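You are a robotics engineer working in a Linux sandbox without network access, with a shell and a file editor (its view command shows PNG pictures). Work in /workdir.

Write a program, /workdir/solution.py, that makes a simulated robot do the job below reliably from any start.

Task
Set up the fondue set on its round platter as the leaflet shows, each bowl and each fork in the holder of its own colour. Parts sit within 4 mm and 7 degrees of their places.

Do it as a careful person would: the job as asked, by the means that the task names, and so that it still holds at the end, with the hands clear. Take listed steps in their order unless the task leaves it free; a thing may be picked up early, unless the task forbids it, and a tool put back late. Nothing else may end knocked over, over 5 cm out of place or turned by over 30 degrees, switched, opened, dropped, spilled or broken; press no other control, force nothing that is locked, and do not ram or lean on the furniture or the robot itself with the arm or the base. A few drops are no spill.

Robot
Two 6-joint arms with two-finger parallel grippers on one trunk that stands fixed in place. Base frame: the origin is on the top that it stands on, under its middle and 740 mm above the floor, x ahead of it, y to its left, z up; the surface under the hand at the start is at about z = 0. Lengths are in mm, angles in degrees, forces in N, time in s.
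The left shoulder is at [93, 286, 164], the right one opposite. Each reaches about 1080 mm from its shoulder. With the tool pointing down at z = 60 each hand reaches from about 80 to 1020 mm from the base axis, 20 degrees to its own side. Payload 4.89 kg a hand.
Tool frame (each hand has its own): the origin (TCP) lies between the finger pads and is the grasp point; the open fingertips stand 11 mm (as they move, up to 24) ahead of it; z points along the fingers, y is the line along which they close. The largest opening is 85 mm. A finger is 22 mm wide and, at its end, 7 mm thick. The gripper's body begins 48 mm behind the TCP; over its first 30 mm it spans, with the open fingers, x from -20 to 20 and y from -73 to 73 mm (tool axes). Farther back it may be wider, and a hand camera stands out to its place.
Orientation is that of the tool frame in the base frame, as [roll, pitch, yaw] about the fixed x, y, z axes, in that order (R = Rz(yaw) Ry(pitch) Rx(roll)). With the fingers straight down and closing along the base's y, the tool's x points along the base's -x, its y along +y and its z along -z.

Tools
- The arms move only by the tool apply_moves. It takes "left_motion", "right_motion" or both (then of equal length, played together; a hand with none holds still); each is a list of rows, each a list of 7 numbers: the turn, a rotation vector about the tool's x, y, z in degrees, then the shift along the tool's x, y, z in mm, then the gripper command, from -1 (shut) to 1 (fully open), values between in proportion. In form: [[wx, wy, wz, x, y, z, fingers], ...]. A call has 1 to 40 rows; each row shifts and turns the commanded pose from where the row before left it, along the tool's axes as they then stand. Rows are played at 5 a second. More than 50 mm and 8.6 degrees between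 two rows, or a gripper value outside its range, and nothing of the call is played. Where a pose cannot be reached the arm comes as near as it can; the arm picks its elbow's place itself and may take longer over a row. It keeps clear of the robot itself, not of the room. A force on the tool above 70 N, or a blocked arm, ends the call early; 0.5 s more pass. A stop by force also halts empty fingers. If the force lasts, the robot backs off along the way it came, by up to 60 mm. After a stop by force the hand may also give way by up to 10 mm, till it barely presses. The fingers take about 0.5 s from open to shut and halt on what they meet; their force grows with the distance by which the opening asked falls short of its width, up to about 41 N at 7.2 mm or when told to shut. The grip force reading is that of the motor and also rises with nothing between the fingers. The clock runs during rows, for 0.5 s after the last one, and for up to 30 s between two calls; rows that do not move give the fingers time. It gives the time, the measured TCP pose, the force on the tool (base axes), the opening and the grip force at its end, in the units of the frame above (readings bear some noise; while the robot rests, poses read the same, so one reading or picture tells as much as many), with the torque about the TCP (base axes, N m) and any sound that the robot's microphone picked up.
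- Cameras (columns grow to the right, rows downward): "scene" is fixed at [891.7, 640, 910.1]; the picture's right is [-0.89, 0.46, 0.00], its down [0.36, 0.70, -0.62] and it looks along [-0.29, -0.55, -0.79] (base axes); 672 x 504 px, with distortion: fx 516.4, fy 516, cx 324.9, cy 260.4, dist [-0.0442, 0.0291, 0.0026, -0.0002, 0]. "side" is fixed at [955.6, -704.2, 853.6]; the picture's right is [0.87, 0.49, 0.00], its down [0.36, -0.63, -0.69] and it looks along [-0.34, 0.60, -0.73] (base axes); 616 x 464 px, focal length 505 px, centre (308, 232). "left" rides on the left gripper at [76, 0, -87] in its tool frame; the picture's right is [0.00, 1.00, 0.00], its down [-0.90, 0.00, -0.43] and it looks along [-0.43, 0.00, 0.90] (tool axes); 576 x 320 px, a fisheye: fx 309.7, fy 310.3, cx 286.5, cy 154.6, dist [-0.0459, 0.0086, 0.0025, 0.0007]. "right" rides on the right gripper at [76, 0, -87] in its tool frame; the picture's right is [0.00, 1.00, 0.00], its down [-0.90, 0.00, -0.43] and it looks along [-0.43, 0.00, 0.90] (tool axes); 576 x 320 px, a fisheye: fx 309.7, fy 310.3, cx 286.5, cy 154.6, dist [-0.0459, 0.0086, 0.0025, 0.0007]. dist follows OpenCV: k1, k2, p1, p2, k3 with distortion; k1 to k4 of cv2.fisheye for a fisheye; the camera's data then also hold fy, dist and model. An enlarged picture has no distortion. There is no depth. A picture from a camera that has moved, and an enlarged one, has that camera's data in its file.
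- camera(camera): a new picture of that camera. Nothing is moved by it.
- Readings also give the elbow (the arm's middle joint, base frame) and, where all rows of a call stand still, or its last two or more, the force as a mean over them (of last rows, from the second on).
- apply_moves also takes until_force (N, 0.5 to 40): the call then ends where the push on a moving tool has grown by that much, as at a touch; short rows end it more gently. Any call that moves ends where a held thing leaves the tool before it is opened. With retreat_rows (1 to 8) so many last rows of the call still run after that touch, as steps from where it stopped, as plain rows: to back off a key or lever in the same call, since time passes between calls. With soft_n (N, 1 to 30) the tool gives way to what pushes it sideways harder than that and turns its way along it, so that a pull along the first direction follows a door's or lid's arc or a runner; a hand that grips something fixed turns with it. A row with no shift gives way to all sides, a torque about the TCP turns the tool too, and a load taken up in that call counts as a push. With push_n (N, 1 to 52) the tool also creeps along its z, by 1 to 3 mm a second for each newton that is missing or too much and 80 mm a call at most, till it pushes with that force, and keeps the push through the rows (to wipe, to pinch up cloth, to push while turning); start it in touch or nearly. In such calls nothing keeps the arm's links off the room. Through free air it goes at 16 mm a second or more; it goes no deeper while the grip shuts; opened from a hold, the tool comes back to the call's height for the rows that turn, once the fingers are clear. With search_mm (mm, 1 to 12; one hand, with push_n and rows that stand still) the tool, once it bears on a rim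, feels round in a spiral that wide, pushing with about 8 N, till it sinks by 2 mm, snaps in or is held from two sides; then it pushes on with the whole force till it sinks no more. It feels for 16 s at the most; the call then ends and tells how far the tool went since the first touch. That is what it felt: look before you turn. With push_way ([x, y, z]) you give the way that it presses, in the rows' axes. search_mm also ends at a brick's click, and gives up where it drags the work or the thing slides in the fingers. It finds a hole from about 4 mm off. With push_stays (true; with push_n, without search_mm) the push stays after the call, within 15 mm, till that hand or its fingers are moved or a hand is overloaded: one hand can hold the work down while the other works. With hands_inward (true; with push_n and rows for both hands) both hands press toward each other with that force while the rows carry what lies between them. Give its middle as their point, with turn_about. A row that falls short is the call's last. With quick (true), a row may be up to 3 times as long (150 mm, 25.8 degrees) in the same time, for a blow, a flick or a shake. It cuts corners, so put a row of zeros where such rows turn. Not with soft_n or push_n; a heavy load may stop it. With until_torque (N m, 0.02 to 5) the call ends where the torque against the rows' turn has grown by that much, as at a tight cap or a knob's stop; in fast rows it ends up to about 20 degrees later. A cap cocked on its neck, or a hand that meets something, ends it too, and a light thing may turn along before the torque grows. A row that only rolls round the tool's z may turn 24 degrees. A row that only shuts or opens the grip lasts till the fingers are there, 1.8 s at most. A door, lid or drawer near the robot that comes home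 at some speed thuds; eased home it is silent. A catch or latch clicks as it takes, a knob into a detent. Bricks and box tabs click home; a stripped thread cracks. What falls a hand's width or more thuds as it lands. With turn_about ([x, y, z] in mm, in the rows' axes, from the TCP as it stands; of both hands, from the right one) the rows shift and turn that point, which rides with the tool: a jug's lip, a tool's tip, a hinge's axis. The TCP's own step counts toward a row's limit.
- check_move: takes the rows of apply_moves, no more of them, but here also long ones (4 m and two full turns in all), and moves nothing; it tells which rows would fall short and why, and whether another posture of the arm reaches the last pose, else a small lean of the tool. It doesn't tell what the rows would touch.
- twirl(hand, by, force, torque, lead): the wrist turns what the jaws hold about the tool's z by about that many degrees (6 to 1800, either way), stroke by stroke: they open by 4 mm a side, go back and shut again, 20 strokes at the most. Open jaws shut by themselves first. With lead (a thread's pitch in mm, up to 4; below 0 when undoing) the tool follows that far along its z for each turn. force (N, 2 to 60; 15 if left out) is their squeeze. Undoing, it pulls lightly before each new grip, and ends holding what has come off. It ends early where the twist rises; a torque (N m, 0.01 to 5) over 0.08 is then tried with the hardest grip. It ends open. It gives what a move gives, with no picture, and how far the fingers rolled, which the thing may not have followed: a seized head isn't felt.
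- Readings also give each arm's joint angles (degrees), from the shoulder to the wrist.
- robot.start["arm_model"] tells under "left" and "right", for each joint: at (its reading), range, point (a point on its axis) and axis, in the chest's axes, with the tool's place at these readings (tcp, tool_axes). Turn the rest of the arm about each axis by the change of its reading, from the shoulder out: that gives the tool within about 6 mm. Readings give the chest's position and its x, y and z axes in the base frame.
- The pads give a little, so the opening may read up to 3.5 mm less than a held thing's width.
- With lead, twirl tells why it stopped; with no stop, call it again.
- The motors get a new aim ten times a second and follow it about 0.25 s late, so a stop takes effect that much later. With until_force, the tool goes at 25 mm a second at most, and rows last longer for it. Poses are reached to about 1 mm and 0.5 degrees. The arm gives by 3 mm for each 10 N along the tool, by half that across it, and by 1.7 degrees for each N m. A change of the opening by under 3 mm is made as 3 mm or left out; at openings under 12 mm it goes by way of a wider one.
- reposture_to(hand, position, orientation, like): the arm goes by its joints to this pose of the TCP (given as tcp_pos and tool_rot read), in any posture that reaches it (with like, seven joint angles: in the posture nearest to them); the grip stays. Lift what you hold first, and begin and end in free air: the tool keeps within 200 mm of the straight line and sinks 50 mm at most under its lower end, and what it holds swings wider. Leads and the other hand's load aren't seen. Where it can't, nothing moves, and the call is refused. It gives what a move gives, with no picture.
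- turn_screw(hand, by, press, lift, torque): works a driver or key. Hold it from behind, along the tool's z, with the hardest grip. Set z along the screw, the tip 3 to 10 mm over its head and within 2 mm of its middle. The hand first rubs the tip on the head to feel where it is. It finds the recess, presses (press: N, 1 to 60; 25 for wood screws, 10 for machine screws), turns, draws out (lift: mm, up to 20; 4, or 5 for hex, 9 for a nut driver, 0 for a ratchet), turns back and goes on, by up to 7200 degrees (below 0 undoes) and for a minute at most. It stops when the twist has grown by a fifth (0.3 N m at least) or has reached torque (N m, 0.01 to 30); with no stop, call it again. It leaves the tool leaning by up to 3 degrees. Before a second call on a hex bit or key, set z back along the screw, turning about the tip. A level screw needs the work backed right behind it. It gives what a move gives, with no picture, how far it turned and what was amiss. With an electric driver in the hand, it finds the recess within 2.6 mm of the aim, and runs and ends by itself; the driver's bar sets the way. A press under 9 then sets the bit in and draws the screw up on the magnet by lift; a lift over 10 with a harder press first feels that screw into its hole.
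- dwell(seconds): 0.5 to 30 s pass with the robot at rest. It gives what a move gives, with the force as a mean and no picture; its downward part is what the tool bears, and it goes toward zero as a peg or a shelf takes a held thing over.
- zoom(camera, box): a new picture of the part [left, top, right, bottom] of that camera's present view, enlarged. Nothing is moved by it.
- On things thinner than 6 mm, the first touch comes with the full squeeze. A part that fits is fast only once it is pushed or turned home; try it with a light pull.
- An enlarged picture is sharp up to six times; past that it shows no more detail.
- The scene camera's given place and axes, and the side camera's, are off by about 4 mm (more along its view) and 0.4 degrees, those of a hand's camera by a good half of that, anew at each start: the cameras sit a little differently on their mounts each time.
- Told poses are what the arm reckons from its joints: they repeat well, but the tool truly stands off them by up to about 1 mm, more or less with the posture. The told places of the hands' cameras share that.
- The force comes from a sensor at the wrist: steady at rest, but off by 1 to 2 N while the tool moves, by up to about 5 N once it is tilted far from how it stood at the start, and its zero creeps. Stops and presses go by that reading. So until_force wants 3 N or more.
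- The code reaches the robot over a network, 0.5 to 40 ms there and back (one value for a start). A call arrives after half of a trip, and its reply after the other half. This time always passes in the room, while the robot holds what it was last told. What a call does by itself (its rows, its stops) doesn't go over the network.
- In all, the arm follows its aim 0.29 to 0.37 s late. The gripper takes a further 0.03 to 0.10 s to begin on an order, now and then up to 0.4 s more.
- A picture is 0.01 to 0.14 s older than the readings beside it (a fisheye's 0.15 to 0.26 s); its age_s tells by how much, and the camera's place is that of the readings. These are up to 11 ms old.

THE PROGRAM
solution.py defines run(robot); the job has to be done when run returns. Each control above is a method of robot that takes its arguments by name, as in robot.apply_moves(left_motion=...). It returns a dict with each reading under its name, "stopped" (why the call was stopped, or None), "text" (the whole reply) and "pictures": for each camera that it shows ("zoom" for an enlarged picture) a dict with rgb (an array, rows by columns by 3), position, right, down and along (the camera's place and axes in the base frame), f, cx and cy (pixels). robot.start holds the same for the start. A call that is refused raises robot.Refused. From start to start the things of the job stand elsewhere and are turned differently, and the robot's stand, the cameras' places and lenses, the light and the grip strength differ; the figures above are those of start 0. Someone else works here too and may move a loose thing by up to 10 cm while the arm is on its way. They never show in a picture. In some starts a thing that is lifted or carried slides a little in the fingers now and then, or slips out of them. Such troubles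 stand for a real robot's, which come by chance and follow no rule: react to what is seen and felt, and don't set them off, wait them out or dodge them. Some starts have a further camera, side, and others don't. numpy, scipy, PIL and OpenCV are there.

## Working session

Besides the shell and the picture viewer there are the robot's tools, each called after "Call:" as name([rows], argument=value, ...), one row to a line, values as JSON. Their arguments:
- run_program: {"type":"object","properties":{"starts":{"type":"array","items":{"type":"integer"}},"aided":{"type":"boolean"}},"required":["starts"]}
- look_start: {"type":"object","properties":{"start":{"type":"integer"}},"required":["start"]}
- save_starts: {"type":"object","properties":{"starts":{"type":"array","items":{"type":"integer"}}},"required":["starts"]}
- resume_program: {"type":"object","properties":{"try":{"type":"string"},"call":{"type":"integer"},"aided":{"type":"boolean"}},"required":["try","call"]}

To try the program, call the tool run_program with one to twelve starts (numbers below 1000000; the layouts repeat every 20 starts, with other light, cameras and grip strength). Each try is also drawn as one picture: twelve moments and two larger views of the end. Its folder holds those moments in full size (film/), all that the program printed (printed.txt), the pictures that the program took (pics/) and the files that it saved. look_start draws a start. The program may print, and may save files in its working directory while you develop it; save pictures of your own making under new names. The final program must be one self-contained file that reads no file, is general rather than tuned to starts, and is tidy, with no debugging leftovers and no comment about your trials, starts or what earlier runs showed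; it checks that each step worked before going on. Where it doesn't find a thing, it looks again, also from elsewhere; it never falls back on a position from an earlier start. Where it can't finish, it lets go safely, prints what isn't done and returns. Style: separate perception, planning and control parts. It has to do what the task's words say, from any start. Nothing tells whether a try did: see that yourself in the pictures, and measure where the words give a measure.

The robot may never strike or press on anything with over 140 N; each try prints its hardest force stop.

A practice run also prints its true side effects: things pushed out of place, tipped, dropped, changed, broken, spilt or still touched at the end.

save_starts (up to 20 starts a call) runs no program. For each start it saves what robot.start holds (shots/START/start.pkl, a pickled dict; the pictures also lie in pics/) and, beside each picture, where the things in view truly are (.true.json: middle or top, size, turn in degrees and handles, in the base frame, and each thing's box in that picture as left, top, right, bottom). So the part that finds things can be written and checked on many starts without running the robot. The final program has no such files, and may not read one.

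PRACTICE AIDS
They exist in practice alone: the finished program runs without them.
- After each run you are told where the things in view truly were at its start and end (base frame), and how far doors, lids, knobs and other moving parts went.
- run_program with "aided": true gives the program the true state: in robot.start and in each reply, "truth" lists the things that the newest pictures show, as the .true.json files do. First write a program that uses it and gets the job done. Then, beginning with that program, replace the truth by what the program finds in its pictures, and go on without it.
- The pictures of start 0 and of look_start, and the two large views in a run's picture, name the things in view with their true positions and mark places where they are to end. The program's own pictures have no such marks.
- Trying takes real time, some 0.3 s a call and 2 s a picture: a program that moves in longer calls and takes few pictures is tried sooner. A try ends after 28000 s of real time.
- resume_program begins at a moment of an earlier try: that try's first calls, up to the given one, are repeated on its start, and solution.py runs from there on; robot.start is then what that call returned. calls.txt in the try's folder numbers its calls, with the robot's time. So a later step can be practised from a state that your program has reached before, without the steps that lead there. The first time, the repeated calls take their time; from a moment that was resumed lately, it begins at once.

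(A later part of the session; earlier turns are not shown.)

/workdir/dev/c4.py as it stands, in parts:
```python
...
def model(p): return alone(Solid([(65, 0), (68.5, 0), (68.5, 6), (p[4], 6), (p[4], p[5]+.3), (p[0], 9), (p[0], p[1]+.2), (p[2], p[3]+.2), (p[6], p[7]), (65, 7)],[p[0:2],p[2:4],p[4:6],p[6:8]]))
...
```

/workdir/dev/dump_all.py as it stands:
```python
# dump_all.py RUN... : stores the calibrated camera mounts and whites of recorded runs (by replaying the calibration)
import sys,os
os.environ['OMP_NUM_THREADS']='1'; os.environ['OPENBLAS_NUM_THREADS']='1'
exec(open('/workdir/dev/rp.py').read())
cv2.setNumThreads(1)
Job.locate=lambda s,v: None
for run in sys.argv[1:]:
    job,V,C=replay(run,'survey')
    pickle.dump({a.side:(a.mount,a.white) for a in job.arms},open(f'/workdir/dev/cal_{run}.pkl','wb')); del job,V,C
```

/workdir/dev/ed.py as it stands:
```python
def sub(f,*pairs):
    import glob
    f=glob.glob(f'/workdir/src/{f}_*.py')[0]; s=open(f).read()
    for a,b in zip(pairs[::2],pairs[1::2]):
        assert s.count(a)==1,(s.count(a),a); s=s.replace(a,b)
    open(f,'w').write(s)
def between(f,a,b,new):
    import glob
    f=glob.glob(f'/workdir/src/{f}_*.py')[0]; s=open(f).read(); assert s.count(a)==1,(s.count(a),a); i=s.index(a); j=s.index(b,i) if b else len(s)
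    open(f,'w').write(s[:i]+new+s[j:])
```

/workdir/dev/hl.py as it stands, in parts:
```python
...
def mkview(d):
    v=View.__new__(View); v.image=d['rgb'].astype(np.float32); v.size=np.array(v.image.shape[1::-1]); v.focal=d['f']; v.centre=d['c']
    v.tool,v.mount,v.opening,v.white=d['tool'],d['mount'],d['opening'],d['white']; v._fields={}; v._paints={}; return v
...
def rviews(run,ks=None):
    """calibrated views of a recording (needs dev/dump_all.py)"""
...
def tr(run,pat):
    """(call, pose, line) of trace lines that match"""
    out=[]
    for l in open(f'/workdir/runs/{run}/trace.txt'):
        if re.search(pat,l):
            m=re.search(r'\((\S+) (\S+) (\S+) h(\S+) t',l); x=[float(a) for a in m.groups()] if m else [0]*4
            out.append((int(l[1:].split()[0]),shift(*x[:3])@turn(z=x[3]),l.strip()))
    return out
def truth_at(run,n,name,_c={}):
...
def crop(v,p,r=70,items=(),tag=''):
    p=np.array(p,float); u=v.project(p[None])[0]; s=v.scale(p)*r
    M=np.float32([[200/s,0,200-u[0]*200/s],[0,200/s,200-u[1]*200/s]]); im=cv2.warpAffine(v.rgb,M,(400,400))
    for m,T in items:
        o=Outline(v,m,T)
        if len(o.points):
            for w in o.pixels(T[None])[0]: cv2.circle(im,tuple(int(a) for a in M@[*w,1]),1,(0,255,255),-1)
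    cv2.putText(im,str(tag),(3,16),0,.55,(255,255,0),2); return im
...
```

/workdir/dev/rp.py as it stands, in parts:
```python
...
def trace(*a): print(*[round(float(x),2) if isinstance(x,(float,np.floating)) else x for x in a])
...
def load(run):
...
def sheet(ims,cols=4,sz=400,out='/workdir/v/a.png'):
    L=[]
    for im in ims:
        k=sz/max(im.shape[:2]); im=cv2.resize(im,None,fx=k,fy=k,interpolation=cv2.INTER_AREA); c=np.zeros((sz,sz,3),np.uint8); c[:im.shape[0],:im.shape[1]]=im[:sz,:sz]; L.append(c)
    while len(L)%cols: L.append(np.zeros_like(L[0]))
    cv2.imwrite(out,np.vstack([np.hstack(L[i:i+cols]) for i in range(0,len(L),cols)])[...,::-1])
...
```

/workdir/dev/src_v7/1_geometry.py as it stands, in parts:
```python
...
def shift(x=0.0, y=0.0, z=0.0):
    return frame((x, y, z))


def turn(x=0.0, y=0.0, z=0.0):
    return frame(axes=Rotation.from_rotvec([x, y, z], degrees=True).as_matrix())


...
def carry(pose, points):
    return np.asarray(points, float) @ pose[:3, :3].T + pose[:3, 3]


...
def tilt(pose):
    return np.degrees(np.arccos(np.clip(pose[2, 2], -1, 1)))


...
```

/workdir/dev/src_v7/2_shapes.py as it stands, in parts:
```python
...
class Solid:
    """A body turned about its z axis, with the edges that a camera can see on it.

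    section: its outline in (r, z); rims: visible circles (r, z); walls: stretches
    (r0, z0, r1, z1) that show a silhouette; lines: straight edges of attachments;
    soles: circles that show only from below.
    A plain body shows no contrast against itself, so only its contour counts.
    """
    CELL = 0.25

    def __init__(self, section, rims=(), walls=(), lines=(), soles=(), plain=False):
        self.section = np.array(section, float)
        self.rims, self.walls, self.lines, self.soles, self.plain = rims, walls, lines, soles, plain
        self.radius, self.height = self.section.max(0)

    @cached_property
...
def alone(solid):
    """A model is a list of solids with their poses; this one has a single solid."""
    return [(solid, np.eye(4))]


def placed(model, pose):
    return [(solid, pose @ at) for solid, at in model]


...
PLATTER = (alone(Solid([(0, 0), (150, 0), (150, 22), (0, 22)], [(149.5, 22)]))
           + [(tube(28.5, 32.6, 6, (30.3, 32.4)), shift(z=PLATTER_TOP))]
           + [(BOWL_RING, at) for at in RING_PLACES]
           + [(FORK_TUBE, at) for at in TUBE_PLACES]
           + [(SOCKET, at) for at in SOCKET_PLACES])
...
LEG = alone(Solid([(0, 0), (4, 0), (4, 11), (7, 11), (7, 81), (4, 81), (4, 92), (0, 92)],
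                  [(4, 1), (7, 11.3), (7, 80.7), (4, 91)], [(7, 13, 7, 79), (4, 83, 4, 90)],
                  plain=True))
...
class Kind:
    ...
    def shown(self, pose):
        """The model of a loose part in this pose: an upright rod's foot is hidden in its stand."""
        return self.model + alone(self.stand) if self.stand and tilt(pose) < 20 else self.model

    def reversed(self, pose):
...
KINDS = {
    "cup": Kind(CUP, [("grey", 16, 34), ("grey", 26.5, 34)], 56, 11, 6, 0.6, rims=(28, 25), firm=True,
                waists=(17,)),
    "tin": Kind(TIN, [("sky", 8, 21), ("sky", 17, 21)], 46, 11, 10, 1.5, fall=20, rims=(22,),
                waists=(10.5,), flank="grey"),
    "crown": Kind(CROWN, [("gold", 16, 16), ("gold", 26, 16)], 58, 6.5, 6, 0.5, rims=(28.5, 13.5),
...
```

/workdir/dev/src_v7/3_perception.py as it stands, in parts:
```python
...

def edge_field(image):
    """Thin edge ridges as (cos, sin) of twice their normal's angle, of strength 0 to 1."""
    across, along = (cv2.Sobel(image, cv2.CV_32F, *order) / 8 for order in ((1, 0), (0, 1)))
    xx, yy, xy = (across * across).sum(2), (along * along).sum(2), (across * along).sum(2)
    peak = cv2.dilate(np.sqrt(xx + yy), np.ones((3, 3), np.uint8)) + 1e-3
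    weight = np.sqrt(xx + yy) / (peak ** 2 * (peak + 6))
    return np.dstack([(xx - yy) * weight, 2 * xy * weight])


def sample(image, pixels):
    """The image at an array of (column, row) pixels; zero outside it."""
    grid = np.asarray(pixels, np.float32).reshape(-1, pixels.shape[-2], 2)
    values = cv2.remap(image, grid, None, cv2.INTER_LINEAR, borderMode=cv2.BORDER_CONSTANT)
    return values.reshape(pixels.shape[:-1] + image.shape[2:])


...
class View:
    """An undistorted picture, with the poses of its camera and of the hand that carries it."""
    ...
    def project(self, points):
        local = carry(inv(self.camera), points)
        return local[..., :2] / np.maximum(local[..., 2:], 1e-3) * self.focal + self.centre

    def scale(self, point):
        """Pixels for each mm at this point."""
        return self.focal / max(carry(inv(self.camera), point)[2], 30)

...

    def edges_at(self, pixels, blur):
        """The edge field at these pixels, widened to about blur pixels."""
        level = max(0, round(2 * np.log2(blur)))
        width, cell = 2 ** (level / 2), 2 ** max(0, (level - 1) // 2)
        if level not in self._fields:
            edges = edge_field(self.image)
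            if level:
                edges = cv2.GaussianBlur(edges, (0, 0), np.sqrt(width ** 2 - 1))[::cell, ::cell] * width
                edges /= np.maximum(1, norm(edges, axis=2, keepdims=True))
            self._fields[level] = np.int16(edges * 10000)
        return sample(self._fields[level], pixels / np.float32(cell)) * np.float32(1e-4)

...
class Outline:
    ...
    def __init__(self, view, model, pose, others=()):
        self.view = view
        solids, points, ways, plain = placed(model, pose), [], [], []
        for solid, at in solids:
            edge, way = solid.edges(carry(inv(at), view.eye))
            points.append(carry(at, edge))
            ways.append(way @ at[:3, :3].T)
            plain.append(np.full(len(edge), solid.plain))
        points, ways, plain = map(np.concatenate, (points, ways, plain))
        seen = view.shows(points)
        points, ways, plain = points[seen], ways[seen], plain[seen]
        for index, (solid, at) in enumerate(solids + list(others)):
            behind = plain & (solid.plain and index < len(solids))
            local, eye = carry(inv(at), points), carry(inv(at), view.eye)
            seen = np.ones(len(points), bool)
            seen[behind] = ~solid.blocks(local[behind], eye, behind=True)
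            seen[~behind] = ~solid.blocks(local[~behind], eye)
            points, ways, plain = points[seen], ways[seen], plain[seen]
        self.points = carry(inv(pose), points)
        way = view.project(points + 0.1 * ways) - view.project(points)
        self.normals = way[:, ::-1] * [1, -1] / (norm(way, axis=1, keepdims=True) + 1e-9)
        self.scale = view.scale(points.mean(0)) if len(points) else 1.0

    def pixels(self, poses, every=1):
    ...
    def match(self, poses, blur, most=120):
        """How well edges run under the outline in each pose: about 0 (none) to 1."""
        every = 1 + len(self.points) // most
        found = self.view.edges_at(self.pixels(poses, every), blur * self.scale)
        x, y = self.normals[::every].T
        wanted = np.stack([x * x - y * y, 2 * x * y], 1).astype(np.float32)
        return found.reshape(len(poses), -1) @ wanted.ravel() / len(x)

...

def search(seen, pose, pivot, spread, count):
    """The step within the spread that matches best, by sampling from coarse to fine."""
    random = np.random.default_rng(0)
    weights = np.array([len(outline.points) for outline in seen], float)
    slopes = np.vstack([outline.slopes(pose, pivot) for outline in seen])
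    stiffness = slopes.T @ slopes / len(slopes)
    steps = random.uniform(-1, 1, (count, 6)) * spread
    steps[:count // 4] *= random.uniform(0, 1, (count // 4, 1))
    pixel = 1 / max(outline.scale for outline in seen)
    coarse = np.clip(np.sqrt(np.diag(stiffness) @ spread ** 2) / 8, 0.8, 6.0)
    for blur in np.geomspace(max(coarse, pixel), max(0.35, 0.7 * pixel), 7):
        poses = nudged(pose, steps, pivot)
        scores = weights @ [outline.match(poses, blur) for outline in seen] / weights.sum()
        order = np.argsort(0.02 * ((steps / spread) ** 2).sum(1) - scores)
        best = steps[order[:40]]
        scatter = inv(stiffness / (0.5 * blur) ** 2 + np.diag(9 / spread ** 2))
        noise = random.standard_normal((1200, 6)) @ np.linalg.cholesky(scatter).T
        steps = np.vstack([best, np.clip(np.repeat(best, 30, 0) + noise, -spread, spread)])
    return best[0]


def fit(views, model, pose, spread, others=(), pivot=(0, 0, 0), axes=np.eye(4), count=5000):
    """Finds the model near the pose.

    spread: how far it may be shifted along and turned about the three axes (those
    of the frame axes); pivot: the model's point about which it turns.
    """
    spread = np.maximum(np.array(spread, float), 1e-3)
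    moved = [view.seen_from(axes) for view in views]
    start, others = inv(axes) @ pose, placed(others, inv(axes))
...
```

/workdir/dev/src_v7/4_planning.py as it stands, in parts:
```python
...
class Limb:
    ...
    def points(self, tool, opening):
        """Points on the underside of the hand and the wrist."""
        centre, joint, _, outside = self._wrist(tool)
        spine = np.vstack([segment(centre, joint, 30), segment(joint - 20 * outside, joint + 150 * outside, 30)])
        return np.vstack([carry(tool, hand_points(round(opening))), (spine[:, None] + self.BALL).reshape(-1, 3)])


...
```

View /workdir/v/a.png

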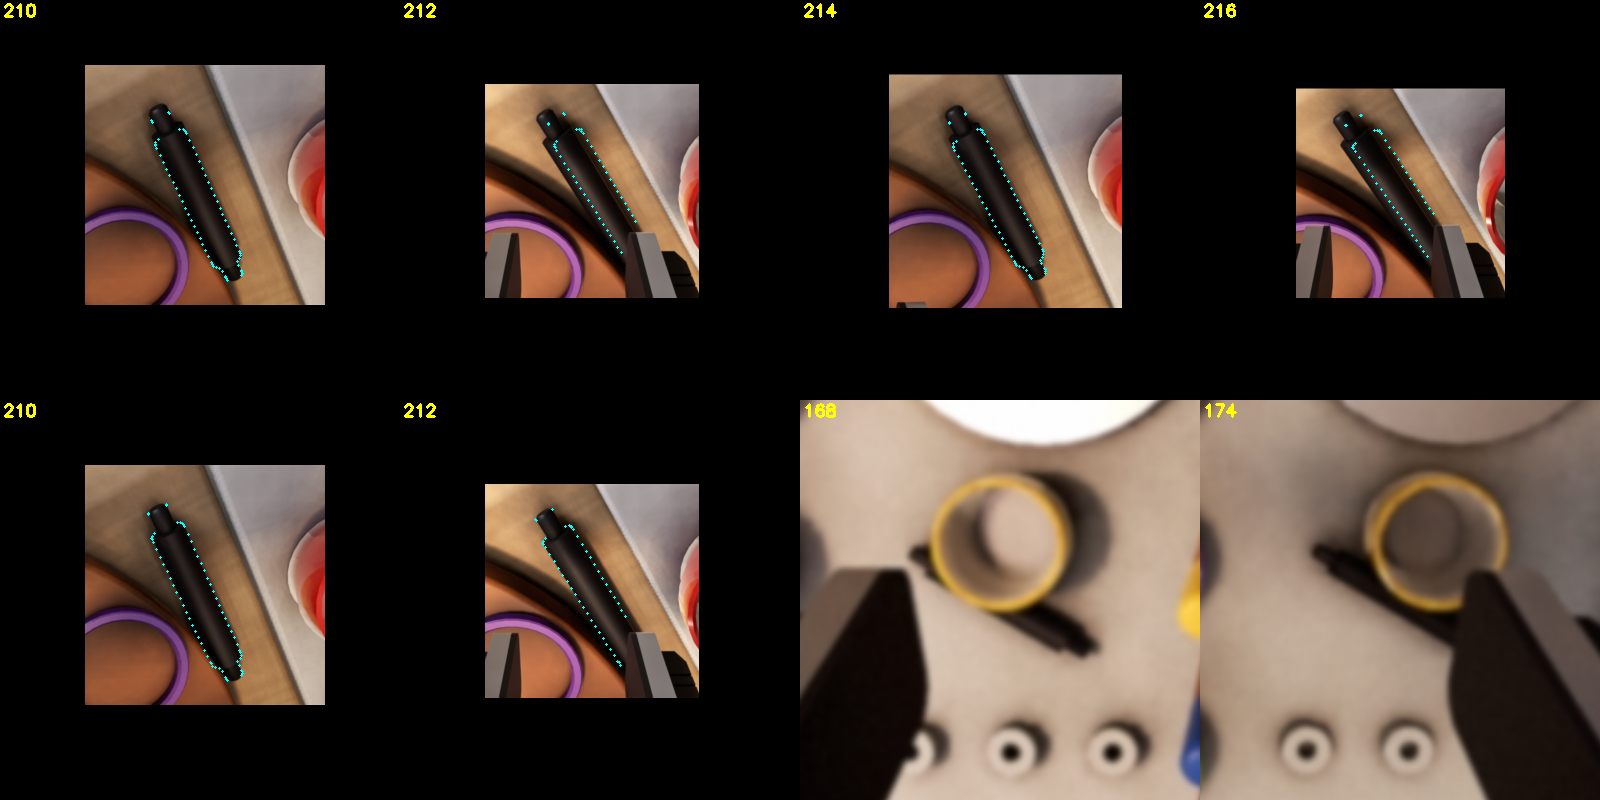

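```bash
cd /workdir && grep -h "inspect leg.* t[5-9][0-9]\.\|inspect leg.* t1[0-9][0-9]\." runs/037_start{1,3,5,8,12,17}/trace.txt -H | sed 's/runs.037_start//; s/.trace.txt//' | cut -c1-100 | head -70
```

```text
1:[318 t666] inspect leg (632.3 187.7 21.8 h-105.4 t97.7) [13.  47.1] 0.97
1:[374 t787] inspect leg (602.2 98.9 43.5 h69.8 t116.0) [52. 48.] 1.0
1:[378 t798] inspect leg (602.8 99.5 43.7 h69.9 t116.0) [37.5 38.7] 1.0
1:[382 t805] inspect leg (602.6 98.8 42.3 h69.9 t115.7) [34.7 40.2] 1.0
1:[386 t813] inspect leg (602.7 99.2 43.1 h69.9 t115.9) [39.2 38.9] 1.0
1:[431 t914] inspect leg (382.9 241.7 18.3 h-39.9 t89.8) [54.1 58.1] 0.99
3:[180 t365] inspect leg (602.8 40.5 22.3 h-113.1 t89.0) [42.  39.6] 0.99
3:[184 t371] inspect leg (602.6 40.6 23.6 h-112.9 t90.6) [42.9 46.4] 0.99
3:[188 t378] inspect leg (602.4 40.3 22.5 h-112.9 t90.4) [39.  45.6] 0.98
3:[192 t384] inspect leg (600.6 35.6 22.6 h-113.1 t88.5) [49.8 54.3] 1.0
3:[265 t525] inspect leg (462.9 -101.9 34.7 h92.3 t96.9) [33.1 12.9] 1.0
3:[302 t606] inspect leg (460.2 -101.6 32.5 h87.7 t103.4) [22.8 50.5] 0.99
3:[306 t612] inspect leg (460.9 -100.4 29.0 h89.0 t102.1) [30.1 54.7] 0.99
3:[310 t617] inspect leg (461.0 -100.2 28.0 h88.9 t101.7) [27.1 50.8] 0.99
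3:[314 t623] inspect leg (461.3 -100.0 26.4 h88.5 t101.3) [28.3 50.1] 0.99
3:[351 t704] inspect leg (602.0 40.2 32.0 h-112.7 t91.0) [37.5 34.2] 0.99
3:[386 t781] inspect leg (462.0 -10.7 37.5 h-90.3 t96.3) [31.9 55.1] 1.0
5:[179 t355] inspect leg (546.2 189.7 28.0 h-76.5 t89.6) [46.3 52.4] 0.99
5:[262 t536] inspect leg (601.5 23.8 14.9 h-105.8 t73.1) [11.3 20.9] 1.0
5:[299 t619] inspect leg (599.3 16.5 27.5 h-105.5 t89.4) [21.4 25.7] 1.0
5:[303 t625] inspect leg (599.1 16.5 27.1 h-105.5 t89.9) [24.5 26.3] 1.0
5:[307 t631] inspect leg (599.2 16.4 29.3 h-105.6 t90.5) [24.5 27.8] 1.0
5:[311 t637] inspect leg (599.3 16.3 28.8 h-105.6 t90.5) [22.3 26.8] 1.0
5:[348 t719] inspect leg (574.5 -72.3 29.8 h74.4 t91.2) [18.4 26.7] 1.0
5:[387 t805] inspect leg (299.5 586.6 94.0 h24.5 t126.1) [21.4  8.5] 0.3
5:[461 t964] inspect leg (299.7 600.7 132.4 h8.6 t119.5) [ 7.4 27.7] 0.06
5:[498 t1045] inspect leg (305.5 588.9 91.6 h19.3 t122.2) [20.5 11.5] 0.32
5:[533 t1124] inspect leg (599.4 16.3 28.3 h-105.6 t89.8) [21.6 25.9] 1.0
5:[537 t1130] inspect leg (599.5 16.1 29.7 h-105.6 t90.6) [23.1 30.5] 1.0
5:[541 t1136] inspect leg (599.1 16.3 26.9 h-105.6 t90.2) [23.1 24.5] 1.0
5:[545 t1142] inspect leg (599.4 16.2 29.4 h-105.6 t90.8) [22.4 27.4] 1.0
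5:[618 t1301] inspect leg (299.8 584.8 97.4 h25.0 t126.7) [21.5  7.6] 0.29
5:[687 t1455] inspect leg (574.7 -72.3 30.8 h74.7 t92.9) [19.4 22.1] 1.0
5:[726 t1540] inspect leg (498.3 592.4 120.5 h14.5 t129.5) [ 6.6 21.3] 0.13
5:[763 t1620] inspect leg (313.9 576.7 118.9 h22.4 t129.1) [27.  -1.5] 0.27
8:[199 t395] inspect leg (234.8 592.4 159.5 h11.5 t125.3) [ 6.6 28.9] 0.33
8:[236 t479] inspect leg (230.1 577.1 113.4 h17.0 t118.3) [26.8  0.2] 0.38
8:[307 t643] inspect leg (251.4 603.0 97.6 h-6.2 t72.5) [26.7 -1.7] 0.2
8:[381 t810] inspect leg (232.2 577.7 116.0 h19.3 t123.5) [25.2  1.8] 0.3
8:[418 t892] inspect leg (229.2 593.2 158.2 h10.6 t125.8) [ 6.3 30.3] 0.3
12:[873 t1891] inspect leg (518.6 79.4 22.5 h-118.5 t91.2) [43.2 39.1] 1.0
12:[877 t1898] inspect leg (518.5 79.5 22.2 h-118.1 t90.6) [34.  42.4] 1.0
12:[881 t1904] inspect leg (516.5 74.5 20.4 h-118.8 t87.5) [39.2 43.3] 1.0
12:[885 t1912] inspect leg (515.9 73.5 21.5 h-118.9 t89.1) [38.1 45.5] 1.0
12:[941 t2032] inspect leg (518.2 78.3 28.4 h-118.8 t89.6) [46.9 44.4] 1.0
12:[945 t2043] inspect leg (518.9 79.4 22.3 h-118.7 t90.4) [46.7 39. ] 1.0
12:[949 t2054] inspect leg (518.3 78.3 28.9 h-118.9 t90.5) [48.9 42.4] 1.0
12:[953 t2064] inspect leg (518.5 78.6 29.9 h-118.8 t90.2) [44.3 41.5] 1.0
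17:[212 t426] inspect leg (453.1 157.5 -3.7 h0.4 t89.4) [46.8 58.6] 0.99
17:[216 t432] inspect leg (453.9 157.4 -3.8 h0.4 t89.8) [45.5 60.8] 0.99
17:[220 t438] inspect leg (454.6 157.4 -3.6 h0.4 t90.4) [46.1 59.9] 0.99
17:[224 t444] inspect leg (454.0 157.3 -2.9 h0.4 t90.7) [45.9 60.5] 0.99
17:[317 t640] inspect leg (451.4 156.2 43.8 h-3.3 t113.6) [47.1 42.3] 0.96
17:[359 t732] inspect leg (439.3 158.0 -1.8 h0.4 t86.5) [36.8 54. ] 0.99
17:[363 t738] inspect leg (439.9 157.8 -2.6 h0.4 t88.3) [35.7 55.9] 0.99
17:[367 t744] inspect leg (438.7 157.6 0.2 h0.8 t90.7) [36.7 67.4] 0.99
17:[371 t749] inspect leg (438.0 157.8 2.1 h0.7 t92.3) [34.2 68.7] 0.99
17:[408 t832] inspect leg (440.7 157.2 -10.2 h0.8 t80.2) [32.4 48.2] 0.99
17:[412 t838] inspect leg (438.6 157.7 -3.4 h0.7 t86.1) [33.8 53.9] 0.99
17:[416 t844] inspect leg (439.8 157.7 -2.0 h0.6 t87.6) [33.3 54.9] 0.99
17:[420 t850] inspect leg (438.2 157.7 -0.6 h0.5 t89.2) [33. 66.] 0.99
17:[494 t1013] inspect leg (446.9 155.9 6.8 h0.3 t90.0) [53.5 46.1] 0.99
17:[498 t1019] inspect leg (446.9 156.0 7.1 h0.3 t89.8) [52.6 44.6] 0.99
17:[502 t1025] inspect leg (446.9 155.8 7.5 h0.3 t90.1) [53.2 45.8] 0.99
17:[506 t1031] inspect leg (447.2 156.0 6.4 h0.3 t89.7) [52.5 45.1] 0.99
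```

```bash
cd /workdir && cat > dev/dump_lying.py <<'E'
exec(open('/workdir/dev/hl.py').read())
out=[]
for run in sys.argv[1:]:
    L=[]
    for l in open(f'/workdir/runs/{run}/trace.txt'):
        m=re.search(r'\[(\d+) .*inspect (.*?) \((\S+) (\S+) (\S+) h(\S+) t(\S+)\)',l)
        if m and m[2].split()[-1] in('leg','fork') and float(m[7])>50 and float(m[4])<560: L.append((int(m[1]),m[2],[float(x) for x in m.groups()[2:]]))
    V=rviews(run,{k for n,_,_ in L for k in range(n-4,n+1)}); C=load(run)
    for n,name,x in L:
        ks=[k for k in sorted(V) if k<=n][-2:]
        T=C[n][2].get('truth') or []; T=T.get('things',[]) if isinstance(T,dict) else T
        vs=[dict(rgb=C[k][2]['pictures']['zoom']['rgb'],f=V[k].focal,c=V[k].centre,tool=V[k].tool,mount=V[k].mount,opening=V[k].opening,white=V[k].white) for k in ks]
        out.append(dict(run=run,n=n,name=name,x=x,views=vs,truth=truth_at(run,n,name.split()[-1]),platter=[t for k,t,_ in tr(run,'stock|platter') if k<=n][-1]))
    del V,C
pickle.dump(out,open('/workdir/dev/lying.pkl','wb')); print(len(out))
for o in out: print(o['run'],o['n'],o['name'],o['x'],[(t['name'],t.get('middle'),t.get('top')) for t in o['truth'] or []][:3])
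E
python3 dev/dump_lying.py 037_start1 037_start3 037_start5 037_start12 037_start17 | cut -c1-230 | head -12
```

```text
61
037_start1 318 leg [632.3, 187.7, 21.8, -105.4, 97.7] [('trivet leg', None, None), ('trivet leg', None, None), ('trivet leg', None, None)]
037_start1 374 leg [602.2, 98.9, 43.5, 69.8, 116.0] [('trivet leg', None, None), ('trivet leg', None, None), ('trivet leg', None, None)]
037_start1 378 leg [602.8, 99.5, 43.7, 69.9, 116.0] [('trivet leg', None, None), ('trivet leg', None, None), ('trivet leg', None, None)]
037_start1 382 leg [602.6, 98.8, 42.3, 69.9, 115.7] [('trivet leg', None, None), ('trivet leg', None, None), ('trivet leg', None, None)]
037_start1 386 leg [602.7, 99.2, 43.1, 69.9, 115.9] [('trivet leg', None, None), ('trivet leg', None, None), ('trivet leg', None, None)]
037_start1 431 leg [382.9, 241.7, 18.3, -39.9, 89.8] [('trivet leg', None, None), ('trivet leg', None, None), ('trivet leg', None, None)]
037_start3 180 leg [602.8, 40.5, 22.3, -113.1, 89.0] [('trivet leg', None, None), ('trivet leg', None, None), ('trivet leg', None, None)]
037_start3 184 leg [602.6, 40.6, 23.6, -112.9, 90.6] [('trivet leg', None, None), ('trivet leg', None, None), ('trivet leg', None, None)]
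037_start3 188 leg [602.4, 40.3, 22.5, -112.9, 90.4] [('trivet leg', None, None), ('trivet leg', None, None), ('trivet leg', None, None)]
037_start3 192 leg [600.6, 35.6, 22.6, -113.1, 88.5] [('trivet leg', None, None), ('trivet leg', None, None), ('trivet leg', None, None)]
037_start3 265 leg [462.9, -101.9, 34.7, 92.3, 96.9] [('trivet leg', None, None), ('trivet leg', None, None), ('trivet leg', None, None)]
```

```bash
cd /workdir && cat > /tmp/a.py <<'E'
exec(open('dev/hl.py').read())
L=pickle.load(open('dev/lying.pkl','rb'))
print(L[0]['truth'][0])
ims=[]
for o in L:
    if (o['run'][9:],o['n']) in[('1',318),('1',378),('3',180),('3',302),('5',303),('5',348),('12',873),('5',179)]:
        x=o['x']; T=shift(*x[:3])@turn(z=x[3])@turn(y=x[4]); mid=carry(T,(0,0,46))
        for v in o['views']: ims.append(crop(mkview(v),mid,70,[(LEG,T)],f"{o['run'][9:]}:{o['n']}"))
sheet(ims,4)
E
python3 /tmp/a.py
```

```text
{'name': 'trivet leg', 'centre': [462.0, 5.0, 69.0], 'size': [14.0, 14.0, 92.0], 'yaw': 106.0, 'tilt': 0, 'foot_top_z': [23.0, 115.0]}
```

View /workdir/v/a.png

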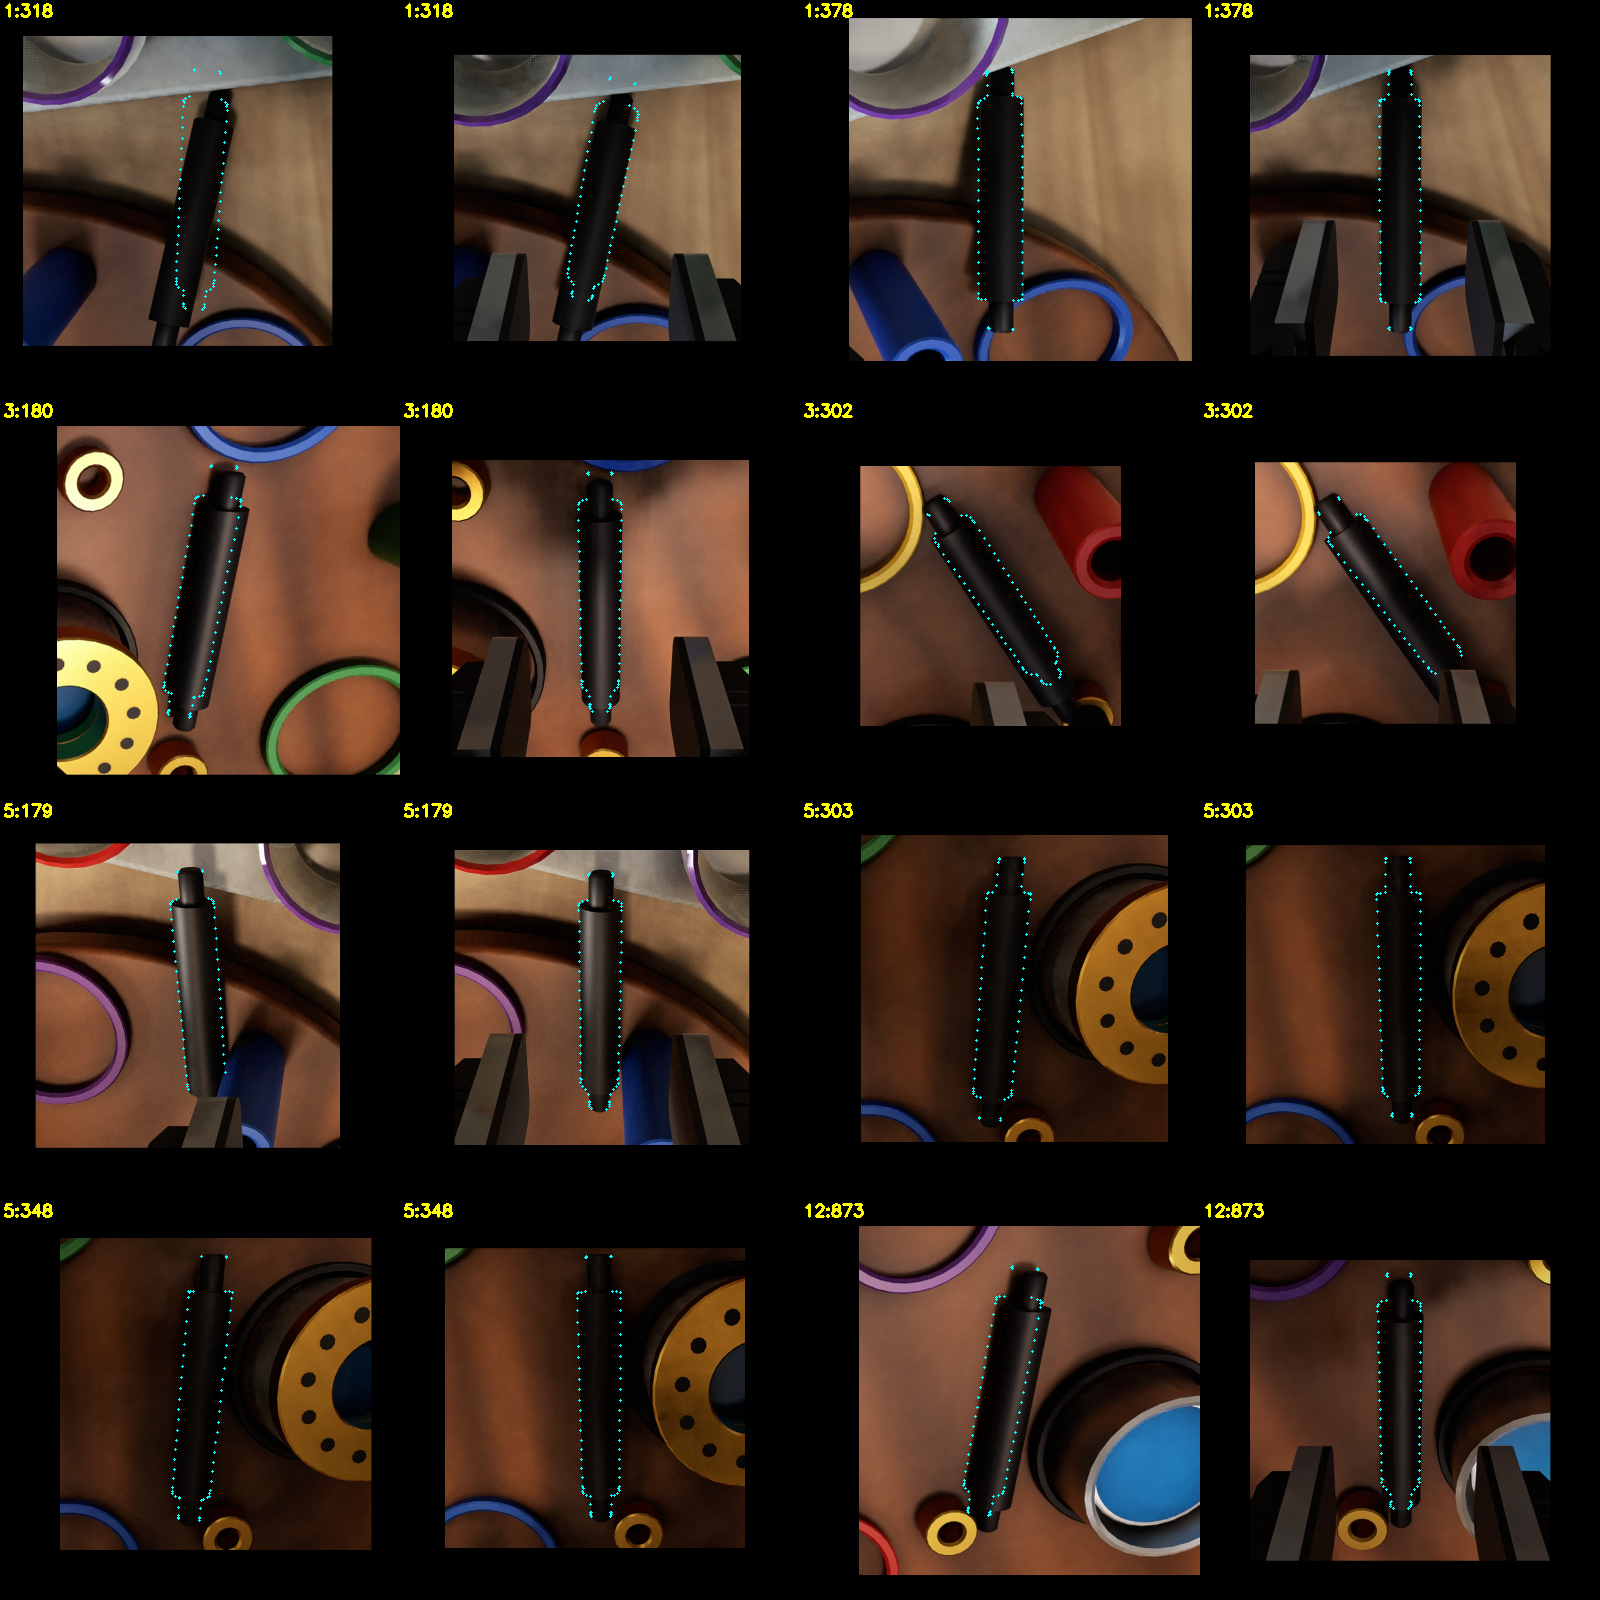

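```bash
cd /workdir && cat > /tmp/e.py <<'E'
exec(open('dev/ed.py').read())
sub(2,'''    A plain body shows no contrast against itself, so only its contour counts.
    """''','''    A plain body shows no contrast against itself, so only its contour counts;
    a black one is darker than what is beside it, which tells its contour from its shadow and its gleam.
    """''',
'soles=(), plain=False):','soles=(), plain=False, black=False):',
'''        self.rims, self.walls, self.lines, self.soles, self.plain = rims, walls, lines, soles, plain
''','''        self.rims, self.walls, self.lines, self.soles = rims, walls, lines, soles
        self.plain, self.black = plain, black
''',
'''SPOKE = ''','''LYING_LEG = alone(Solid(LEG[0][0].section, [(4, 1), (7, 11.3), (7, 80.7), (4, 91)],
                        [(4, 2, 4, 9), (7, 13, 7, 79), (4, 83, 4, 90)], plain=True, black=True))
SPOKE = ''',
'''        return self.model + alone(self.stand) if self.stand and tilt(pose) < 20 else self.model
''','''        if self.stand and tilt(pose) < 20:
            return self.model + alone(self.stand)
        return LYING_LEG if self.model is LEG else self.model
''')
sub(3,'''def edge_field(image):
    """Thin edge ridges as (cos, sin) of twice their normal's angle, of strength 0 to 1."""''',
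'''def edge_field(image, signed=False):
    """Thin edge ridges of strength 0 to 1: (cos, sin) of twice their normal's angle, or else the way to the light."""''',
'''    return np.dstack([(xx - yy) * weight, 2 * xy * weight])''','''    if signed:
        return np.dstack([across.sum(2), along.sum(2)]) * (weight * np.sqrt((xx + yy) / 3))[..., None]
    return np.dstack([(xx - yy) * weight, 2 * xy * weight])''',
'def edges_at(self, pixels, blur):','def edges_at(self, pixels, blur, signed):',
'''        if level not in self._fields:
            edges = edge_field(self.image)''','''        if (level, signed) not in self._fields:
            edges = edge_field(self.image, signed)''',
'self._fields[level] = np.int16','self._fields[level, signed] = np.int16',
'sample(self._fields[level], pixels','sample(self._fields[level, signed], pixels',
'''        self.view = view
        solids,''','''        self.view, self.signed = view, model[0][0].black
        solids,''',
'''        self.scale = view.scale(points.mean(0)) if len(points) else 1.0
''','''        outward = view.project(points) - view.project(carry(pose, (0, 0, model[0][0].height / 2)))
        self.normals[(self.normals * outward).sum(1) < 0] *= -1
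        self.scale = view.scale(points.mean(0)) if len(points) else 1.0
''',
'blur * self.scale)','blur * self.scale, self.signed)',
'wanted = np.stack([x * x - y * y, 2 * x * y], 1)','wanted = np.stack([x, y] if self.signed else [x * x - y * y, 2 * x * y], 1)')
E
python3 /tmp/e.py && cat > /tmp/a.py <<'E'
exec(open('dev/hl.py').read())
L=pickle.load(open('dev/lying.pkl','rb'))
kind=KINDS['leg']
for o in L:
    if o['name']!='leg': continue
    x=o['x']; T=shift(*x[:3])@turn(z=x[3])@turn(y=x[4]); mid=carry(T,(0,0,46)); vs=[mkview(v) for v in o['views']]
    t=min(o['truth'],key=lambda t:norm(t['centre']-mid)); others=placed(PLATTER,o['platter'])
    s=f"{o['run'][9:]}:{o['n']} tt{t['tilt']} old {mid-t['centre']} {x[4]:.0f}"
    for sp in((8,8,8,9,9,0),(20,14,22,8,20,0)):
        f=fit(vs,LYING_LEG,T,sp,others,(0,0,46),T,20000)
        s+=f" | {carry(f.pose,(0,0,46))-t['centre']} {tilt(f.pose):.0f} {f.score:.2f}"
    np.set_printoptions(precision=0); print(s)
E
time python3 /tmp/a.py
```

```text
1:318 tt64 old [ 3.19  4.75 -7.36] 98 | [  3.63   5.45 -11.36] 93 0.22 | [ -1.2    1.09 -25.63] 100 0.29
1:374 tt64 old [-1. -1.  0.] 116 | [-0. -1.  0.] 116 0.33 | [-0. -1.  0.] 116 0.33
1:378 tt64 old [ 0. -1.  1.] 116 | [ 0. -1.  1.] 116 0.31 | [ 0. -1.  1.] 116 0.30
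1:382 tt64 old [-0. -1. -1.] 116 | [ 0. -1. -1.] 116 0.31 | [ 0. -1. -1.] 116 0.31
1:386 tt64 old [-0. -1.  0.] 116 | [ 0. -1.  0.] 116 0.31 | [ 0. -1. -0.] 116 0.30
1:431 tt90 old [ 0. -1. -1.] 90 | [ 0. -1. -0.] 90 0.40 | [ 0. -1. -0.] 90 0.40
3:180 tt90 old [-0.  1. -6.] 89 | [-0.  1. -6.] 89 0.20 | [-0.  1. -6.] 89 0.20
3:184 tt90 old [-0.  1. -6.] 91 | [-0.  1. -6.] 91 0.17 | [-0.  1. -6.] 91 0.17
3:188 tt90 old [-0.  1. -7.] 90 | [-0.  1. -7.] 90 0.11 | [-3. 14.  1.] 87 0.23
3:192 tt90 old [-2. -4. -5.] 88 | [-2. -4. -5.] 89 0.20 | [-2. -4. -5.] 89 0.20
3:265 tt97 old [-1.  1. -4.] 97 | [-0.  1.  0.] 86 0.24 | [-0.  1.  1.] 86 0.21
3:302 tt97 old [ -0.   0. -11.] 103 | [ -6.   4. -12.] 104 0.24 | [-6.  5. -8.] 106 0.25
3:306 tt97 old [ -0.   2. -14.] 102 | [ -6.   5. -15.] 102 0.26 | [-6.  7. -9.] 100 0.27
3:310 tt97 old [ -0.   2. -14.] 102 | [ -6.   6. -14.] 103 0.25 | [  0.   2. -15.] 102 0.10
3:314 tt97 old [  0.   2. -16.] 101 | [ -7.   8. -15.] 105 0.24 | [  1.   2. -16.] 102 0.08
3:351 tt90 old [-1.  1.  2.] 91 | [-1.  1.  2.] 91 0.29 | [-1.  1.  4.] 92 0.29
3:386 tt97 old [-0.  1. -1.] 96 | [-0.  1. -1.] 96 0.25 | [-0.  1. -1.] 97 0.25
5:179 tt90 old [ 1. -0. -1.] 90 | [ 8.  4. -2.] 84 0.20 | [  3.   7. -15.] 93 0.30
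5:262 tt90 old [ 3.  9. -1.] 73 | [-5. 14.  0.] 71 0.07 | [-5. 12.  3.] 69 0.08
5:299 tt90 old [ 0.  0. -1.] 89 | [ 0.  0. -1.] 90 0.17 | [ 0.  0. -1.] 91 0.17
5:303 tt90 old [-0.  0. -2.] 90 | [-0.  0. -2.] 90 0.18 | [-0.  0. -2.] 90 0.18
5:307 tt90 old [-0.  0. -0.] 90 | [-0.  0. -0.] 90 0.17 | [-0.  0.  0.] 90 0.17
5:311 tt90 old [-0. -0. -1.] 90 | [-0. -0. -1.] 90 0.17 | [-0. -0. -1.] 90 0.17
5:348 tt90 old [-0. -0. -0.] 91 | [-0. -0. -1.] 90 0.17 | [-0. -0. -0.] 89 0.17
5:533 tt90 old [ 0. -0. -1.] 90 | [ 0. -0. -1.] 90 0.17 | [ 0. -0. -1.] 90 0.17
5:537 tt90 old [ 0. -0.  0.] 91 | [ 0. -0.  0.] 91 0.19 | [ 0. -0.  0.] 91 0.19
5:541 tt90 old [-0. -0. -2.] 90 | [-0. -0. -3.] 90 0.17 | [-0.  0. -2.] 91 0.16
5:545 tt90 old [ 0. -0. -0.] 91 | [ 0. -0. -0.] 91 0.17 | [ 0. -0. -0.] 91 0.17
5:687 tt90 old [-0.  0. -1.] 93 | [-0.  0.  0.] 90 0.16 | [0. 0. 0.] 90 0.16
12:873 tt90 old [ 1.  1. -7.] 91 | [ 1.  1. -7.] 91 0.13 | [ 1.  1. -7.] 91 0.13
12:877 tt90 old [ 1.  1. -7.] 91 | [ 1.  1. -7.] 90 0.13 | [ 1.  1. -7.] 90 0.13
12:881 tt90 old [-2. -4. -7.] 88 | [-2. -4. -7.] 87 0.11 | [-2. -4. -7.] 87 0.11
12:885 tt90 old [-2. -5. -7.] 89 | [ -2.   0. -10.] 90 0.39 | [-2. -5. -7.] 89 0.15
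12:941 tt90 old [ 0. -0. -0.] 90 | [ 0.  0. -0.] 90 0.35 | [ 0.  0. -0.] 90 0.35
12:945 tt90 old [ 1.  1. -7.] 90 | [ 1.  1. -7.] 90 0.13 | [ 1.  1. -7.] 90 0.13
12:949 tt90 old [ 0.  0. -1.] 90 | [-0.  0. -0.] 90 0.35 | [-0.  0. -0.] 90 0.35
12:953 tt90 old [0. 0. 1.] 90 | [0. 0. 1.] 90 0.29 | [0. 0. 1.] 90 0.29
17:212 tt90 old [  6.   2. -10.] 89 | [  5.   4. -17.] 90 0.27 | [  5.   4. -18.] 91 0.27
17:216 tt90 old [  7.   2. -11.] 90 | [  4.   3. -16.] 90 0.26 | [  3.   3. -17.] 86 0.25
17:220 tt90 old [  8.   2. -11.] 90 | [  5.   3. -17.] 90 0.24 | [  3.   3. -17.] 87 0.25
17:224 tt90 old [  7.   2. -10.] 91 | [  4.   3. -16.] 90 0.30 | [  3.   3. -16.] 87 0.30
17:317 tt90 old [ 0. -2. 18.] 114 | [-3. -8. 12.] 115 0.35 | [-2.  6.  1.] 98 0.20
17:359 tt90 old [-8.  2. -6.] 86 | [-2.  0.  1.] 88 0.30 | [-13.   8.   1.] 91 0.26
17:363 tt90 old [-7.  2. -8.] 88 | [-13.   8.  -2.] 89 0.27 | [-0.  8. -2.] 93 0.25
17:367 tt90 old [-8.  2. -7.] 91 | [-12.   8.  -2.] 90 0.24 | [  4.   3. -17.] 86 0.24
17:371 tt90 old [-9.  2. -7.] 92 | [ -8.   3. -12.] 90 0.20 | [  4.   3. -17.] 88 0.23
17:408 tt90 old [-7.  2. -9.] 80 | [ 0.  0. -2.] 78 0.29 | [ -4.   4. -21.] 76 0.21
17:412 tt90 old [-9.  2. -7.] 86 | [ -7.   2. -12.] 89 0.19 | [  4.   3. -18.] 86 0.23
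17:416 tt90 old [-7.  2. -7.] 88 | [-0.  0. -0.] 90 0.32 | [  1.   3. -17.] 84 0.22
17:420 tt90 old [-9.  2. -7.] 89 | [-13.   8.  -1.] 91 0.23 | [  5.   3. -18.] 87 0.25
17:494 tt90 old [-0.  0. -0.] 90 | [-1.  0.  0.] 89 0.34 | [  4.   3. -18.] 87 0.26
17:498 tt90 old [-0.  0.  0.] 90 | [-0.  0.  0.] 90 0.33 | [  4.   3. -18.] 88 0.27
17:502 tt90 old [-0.  0.  0.] 90 | [-0.  0.  0.] 90 0.34 | [  4.   3. -18.] 87 0.27
17:506 tt90 old [ 0.  0. -0.] 90 | [ 0.  0. -0.] 90 0.34 | [  3.   3. -18.] 86 0.26
real	0m35.581s
user	0m52.864s
sys	0m1.030s
```

```bash
cd /workdir && cat > /tmp/a.py <<'E'
exec(open('dev/hl.py').read())
L=pickle.load(open('dev/lying.pkl','rb'))
kind=KINDS['leg']; np.set_printoptions(precision=0)
old_edges=View.edges_at
def log_edges(self,pixels,blur,signed):
    if not signed: return old_edges(self,pixels,blur,signed)
    level=max(0,round(2*np.log2(blur))); width,cell=2**(level/2),2**max(0,(level-1)//2)
    if (level,2) not in self._fields:
        g=cv2.GaussianBlur(np.log(self.image[...,0]+OFF),(0,0),width)
        e=np.dstack([cv2.Sobel(g,cv2.CV_32F,*o)/8 for o in((1,0),(0,1))])[::cell,::cell]*np.hypot(width,1.2)*GAIN
        e/=np.sqrt(1+(e**2).sum(2,keepdims=True)); self._fields[level,2]=np.int16(e*10000)
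    return sample(self._fields[level,2],pixels/np.float32(cell))*np.float32(1e-4)
src=open('src/3_perception.py').read(); body=src[src.index('def search('):src.index('def fit(')]
for name,cap,lg,OFF,GAIN in(('cap1.2',1.2,0,0,0),('log6',6,1,6,3),('log2',2,1,6,3),('log1.2',1.2,1,6,3),('log2g6',2,1,6,6)):
    exec(body.replace('0.8, 6.0',f'0.8, {cap}')); View.edges_at=log_edges if lg else old_edges; E=[]; S=[]; bad=[]
    for o in L:
        if o['name']!='leg': continue
        x=o['x']; T=shift(*x[:3])@turn(z=x[3])@turn(y=x[4]); mid=carry(T,(0,0,46)); vs=[mkview(v) for v in o['views']]
        t=min(o['truth'],key=lambda t:norm(t['centre']-mid)); others=placed(PLATTER,o['platter'])
        f=fit(vs,LYING_LEG,T,(20,14,20,8,22,0),others,(0,0,46),T,20000)
        e=norm(carry(f.pose,(0,0,46))-t['centre']); E.append(e); S.append(f.score)
        if e>3: bad.append(f"{o['run'][9:]}:{o['n']}({e:.0f},{f.score:.2f})")
    print(name,len(bad),len(E),'score',np.round(100*np.percentile(S,[0,10,50,90])),*bad[:14])
E
time python3 /tmp/a.py
```

```text
cap1.2 31 54 score [ 7. 13. 24. 33.] 1:318(23,0.29) 3:180(6,0.20) 3:184(6,0.17) 3:188(7,0.11) 3:192(7,0.20) 3:302(12,0.24) 3:306(15,0.27) 3:310(15,0.10) 3:314(16,0.09) 3:351(3,0.29) 5:179(19,0.33) 5:262(12,0.07) 12:873(8,0.13) 12:877(7,0.13)
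log6 2 54 score [28. 49. 53. 60.] 1:318(4,0.44) 17:317(3,0.28)
log2 2 54 score [28. 49. 52. 60.] 1:318(4,0.44) 17:317(3,0.28)
log1.2 2 54 score [28. 48. 53. 60.] 1:318(6,0.41) 3:351(3,0.61)
log2g6 4 54 score [43. 55. 62. 70.] 3:302(3,0.59) 3:306(5,0.59) 3:351(3,0.73) 17:317(40,0.43)
real	0m52.284s
user	1m27.072s
sys	0m1.785s
```

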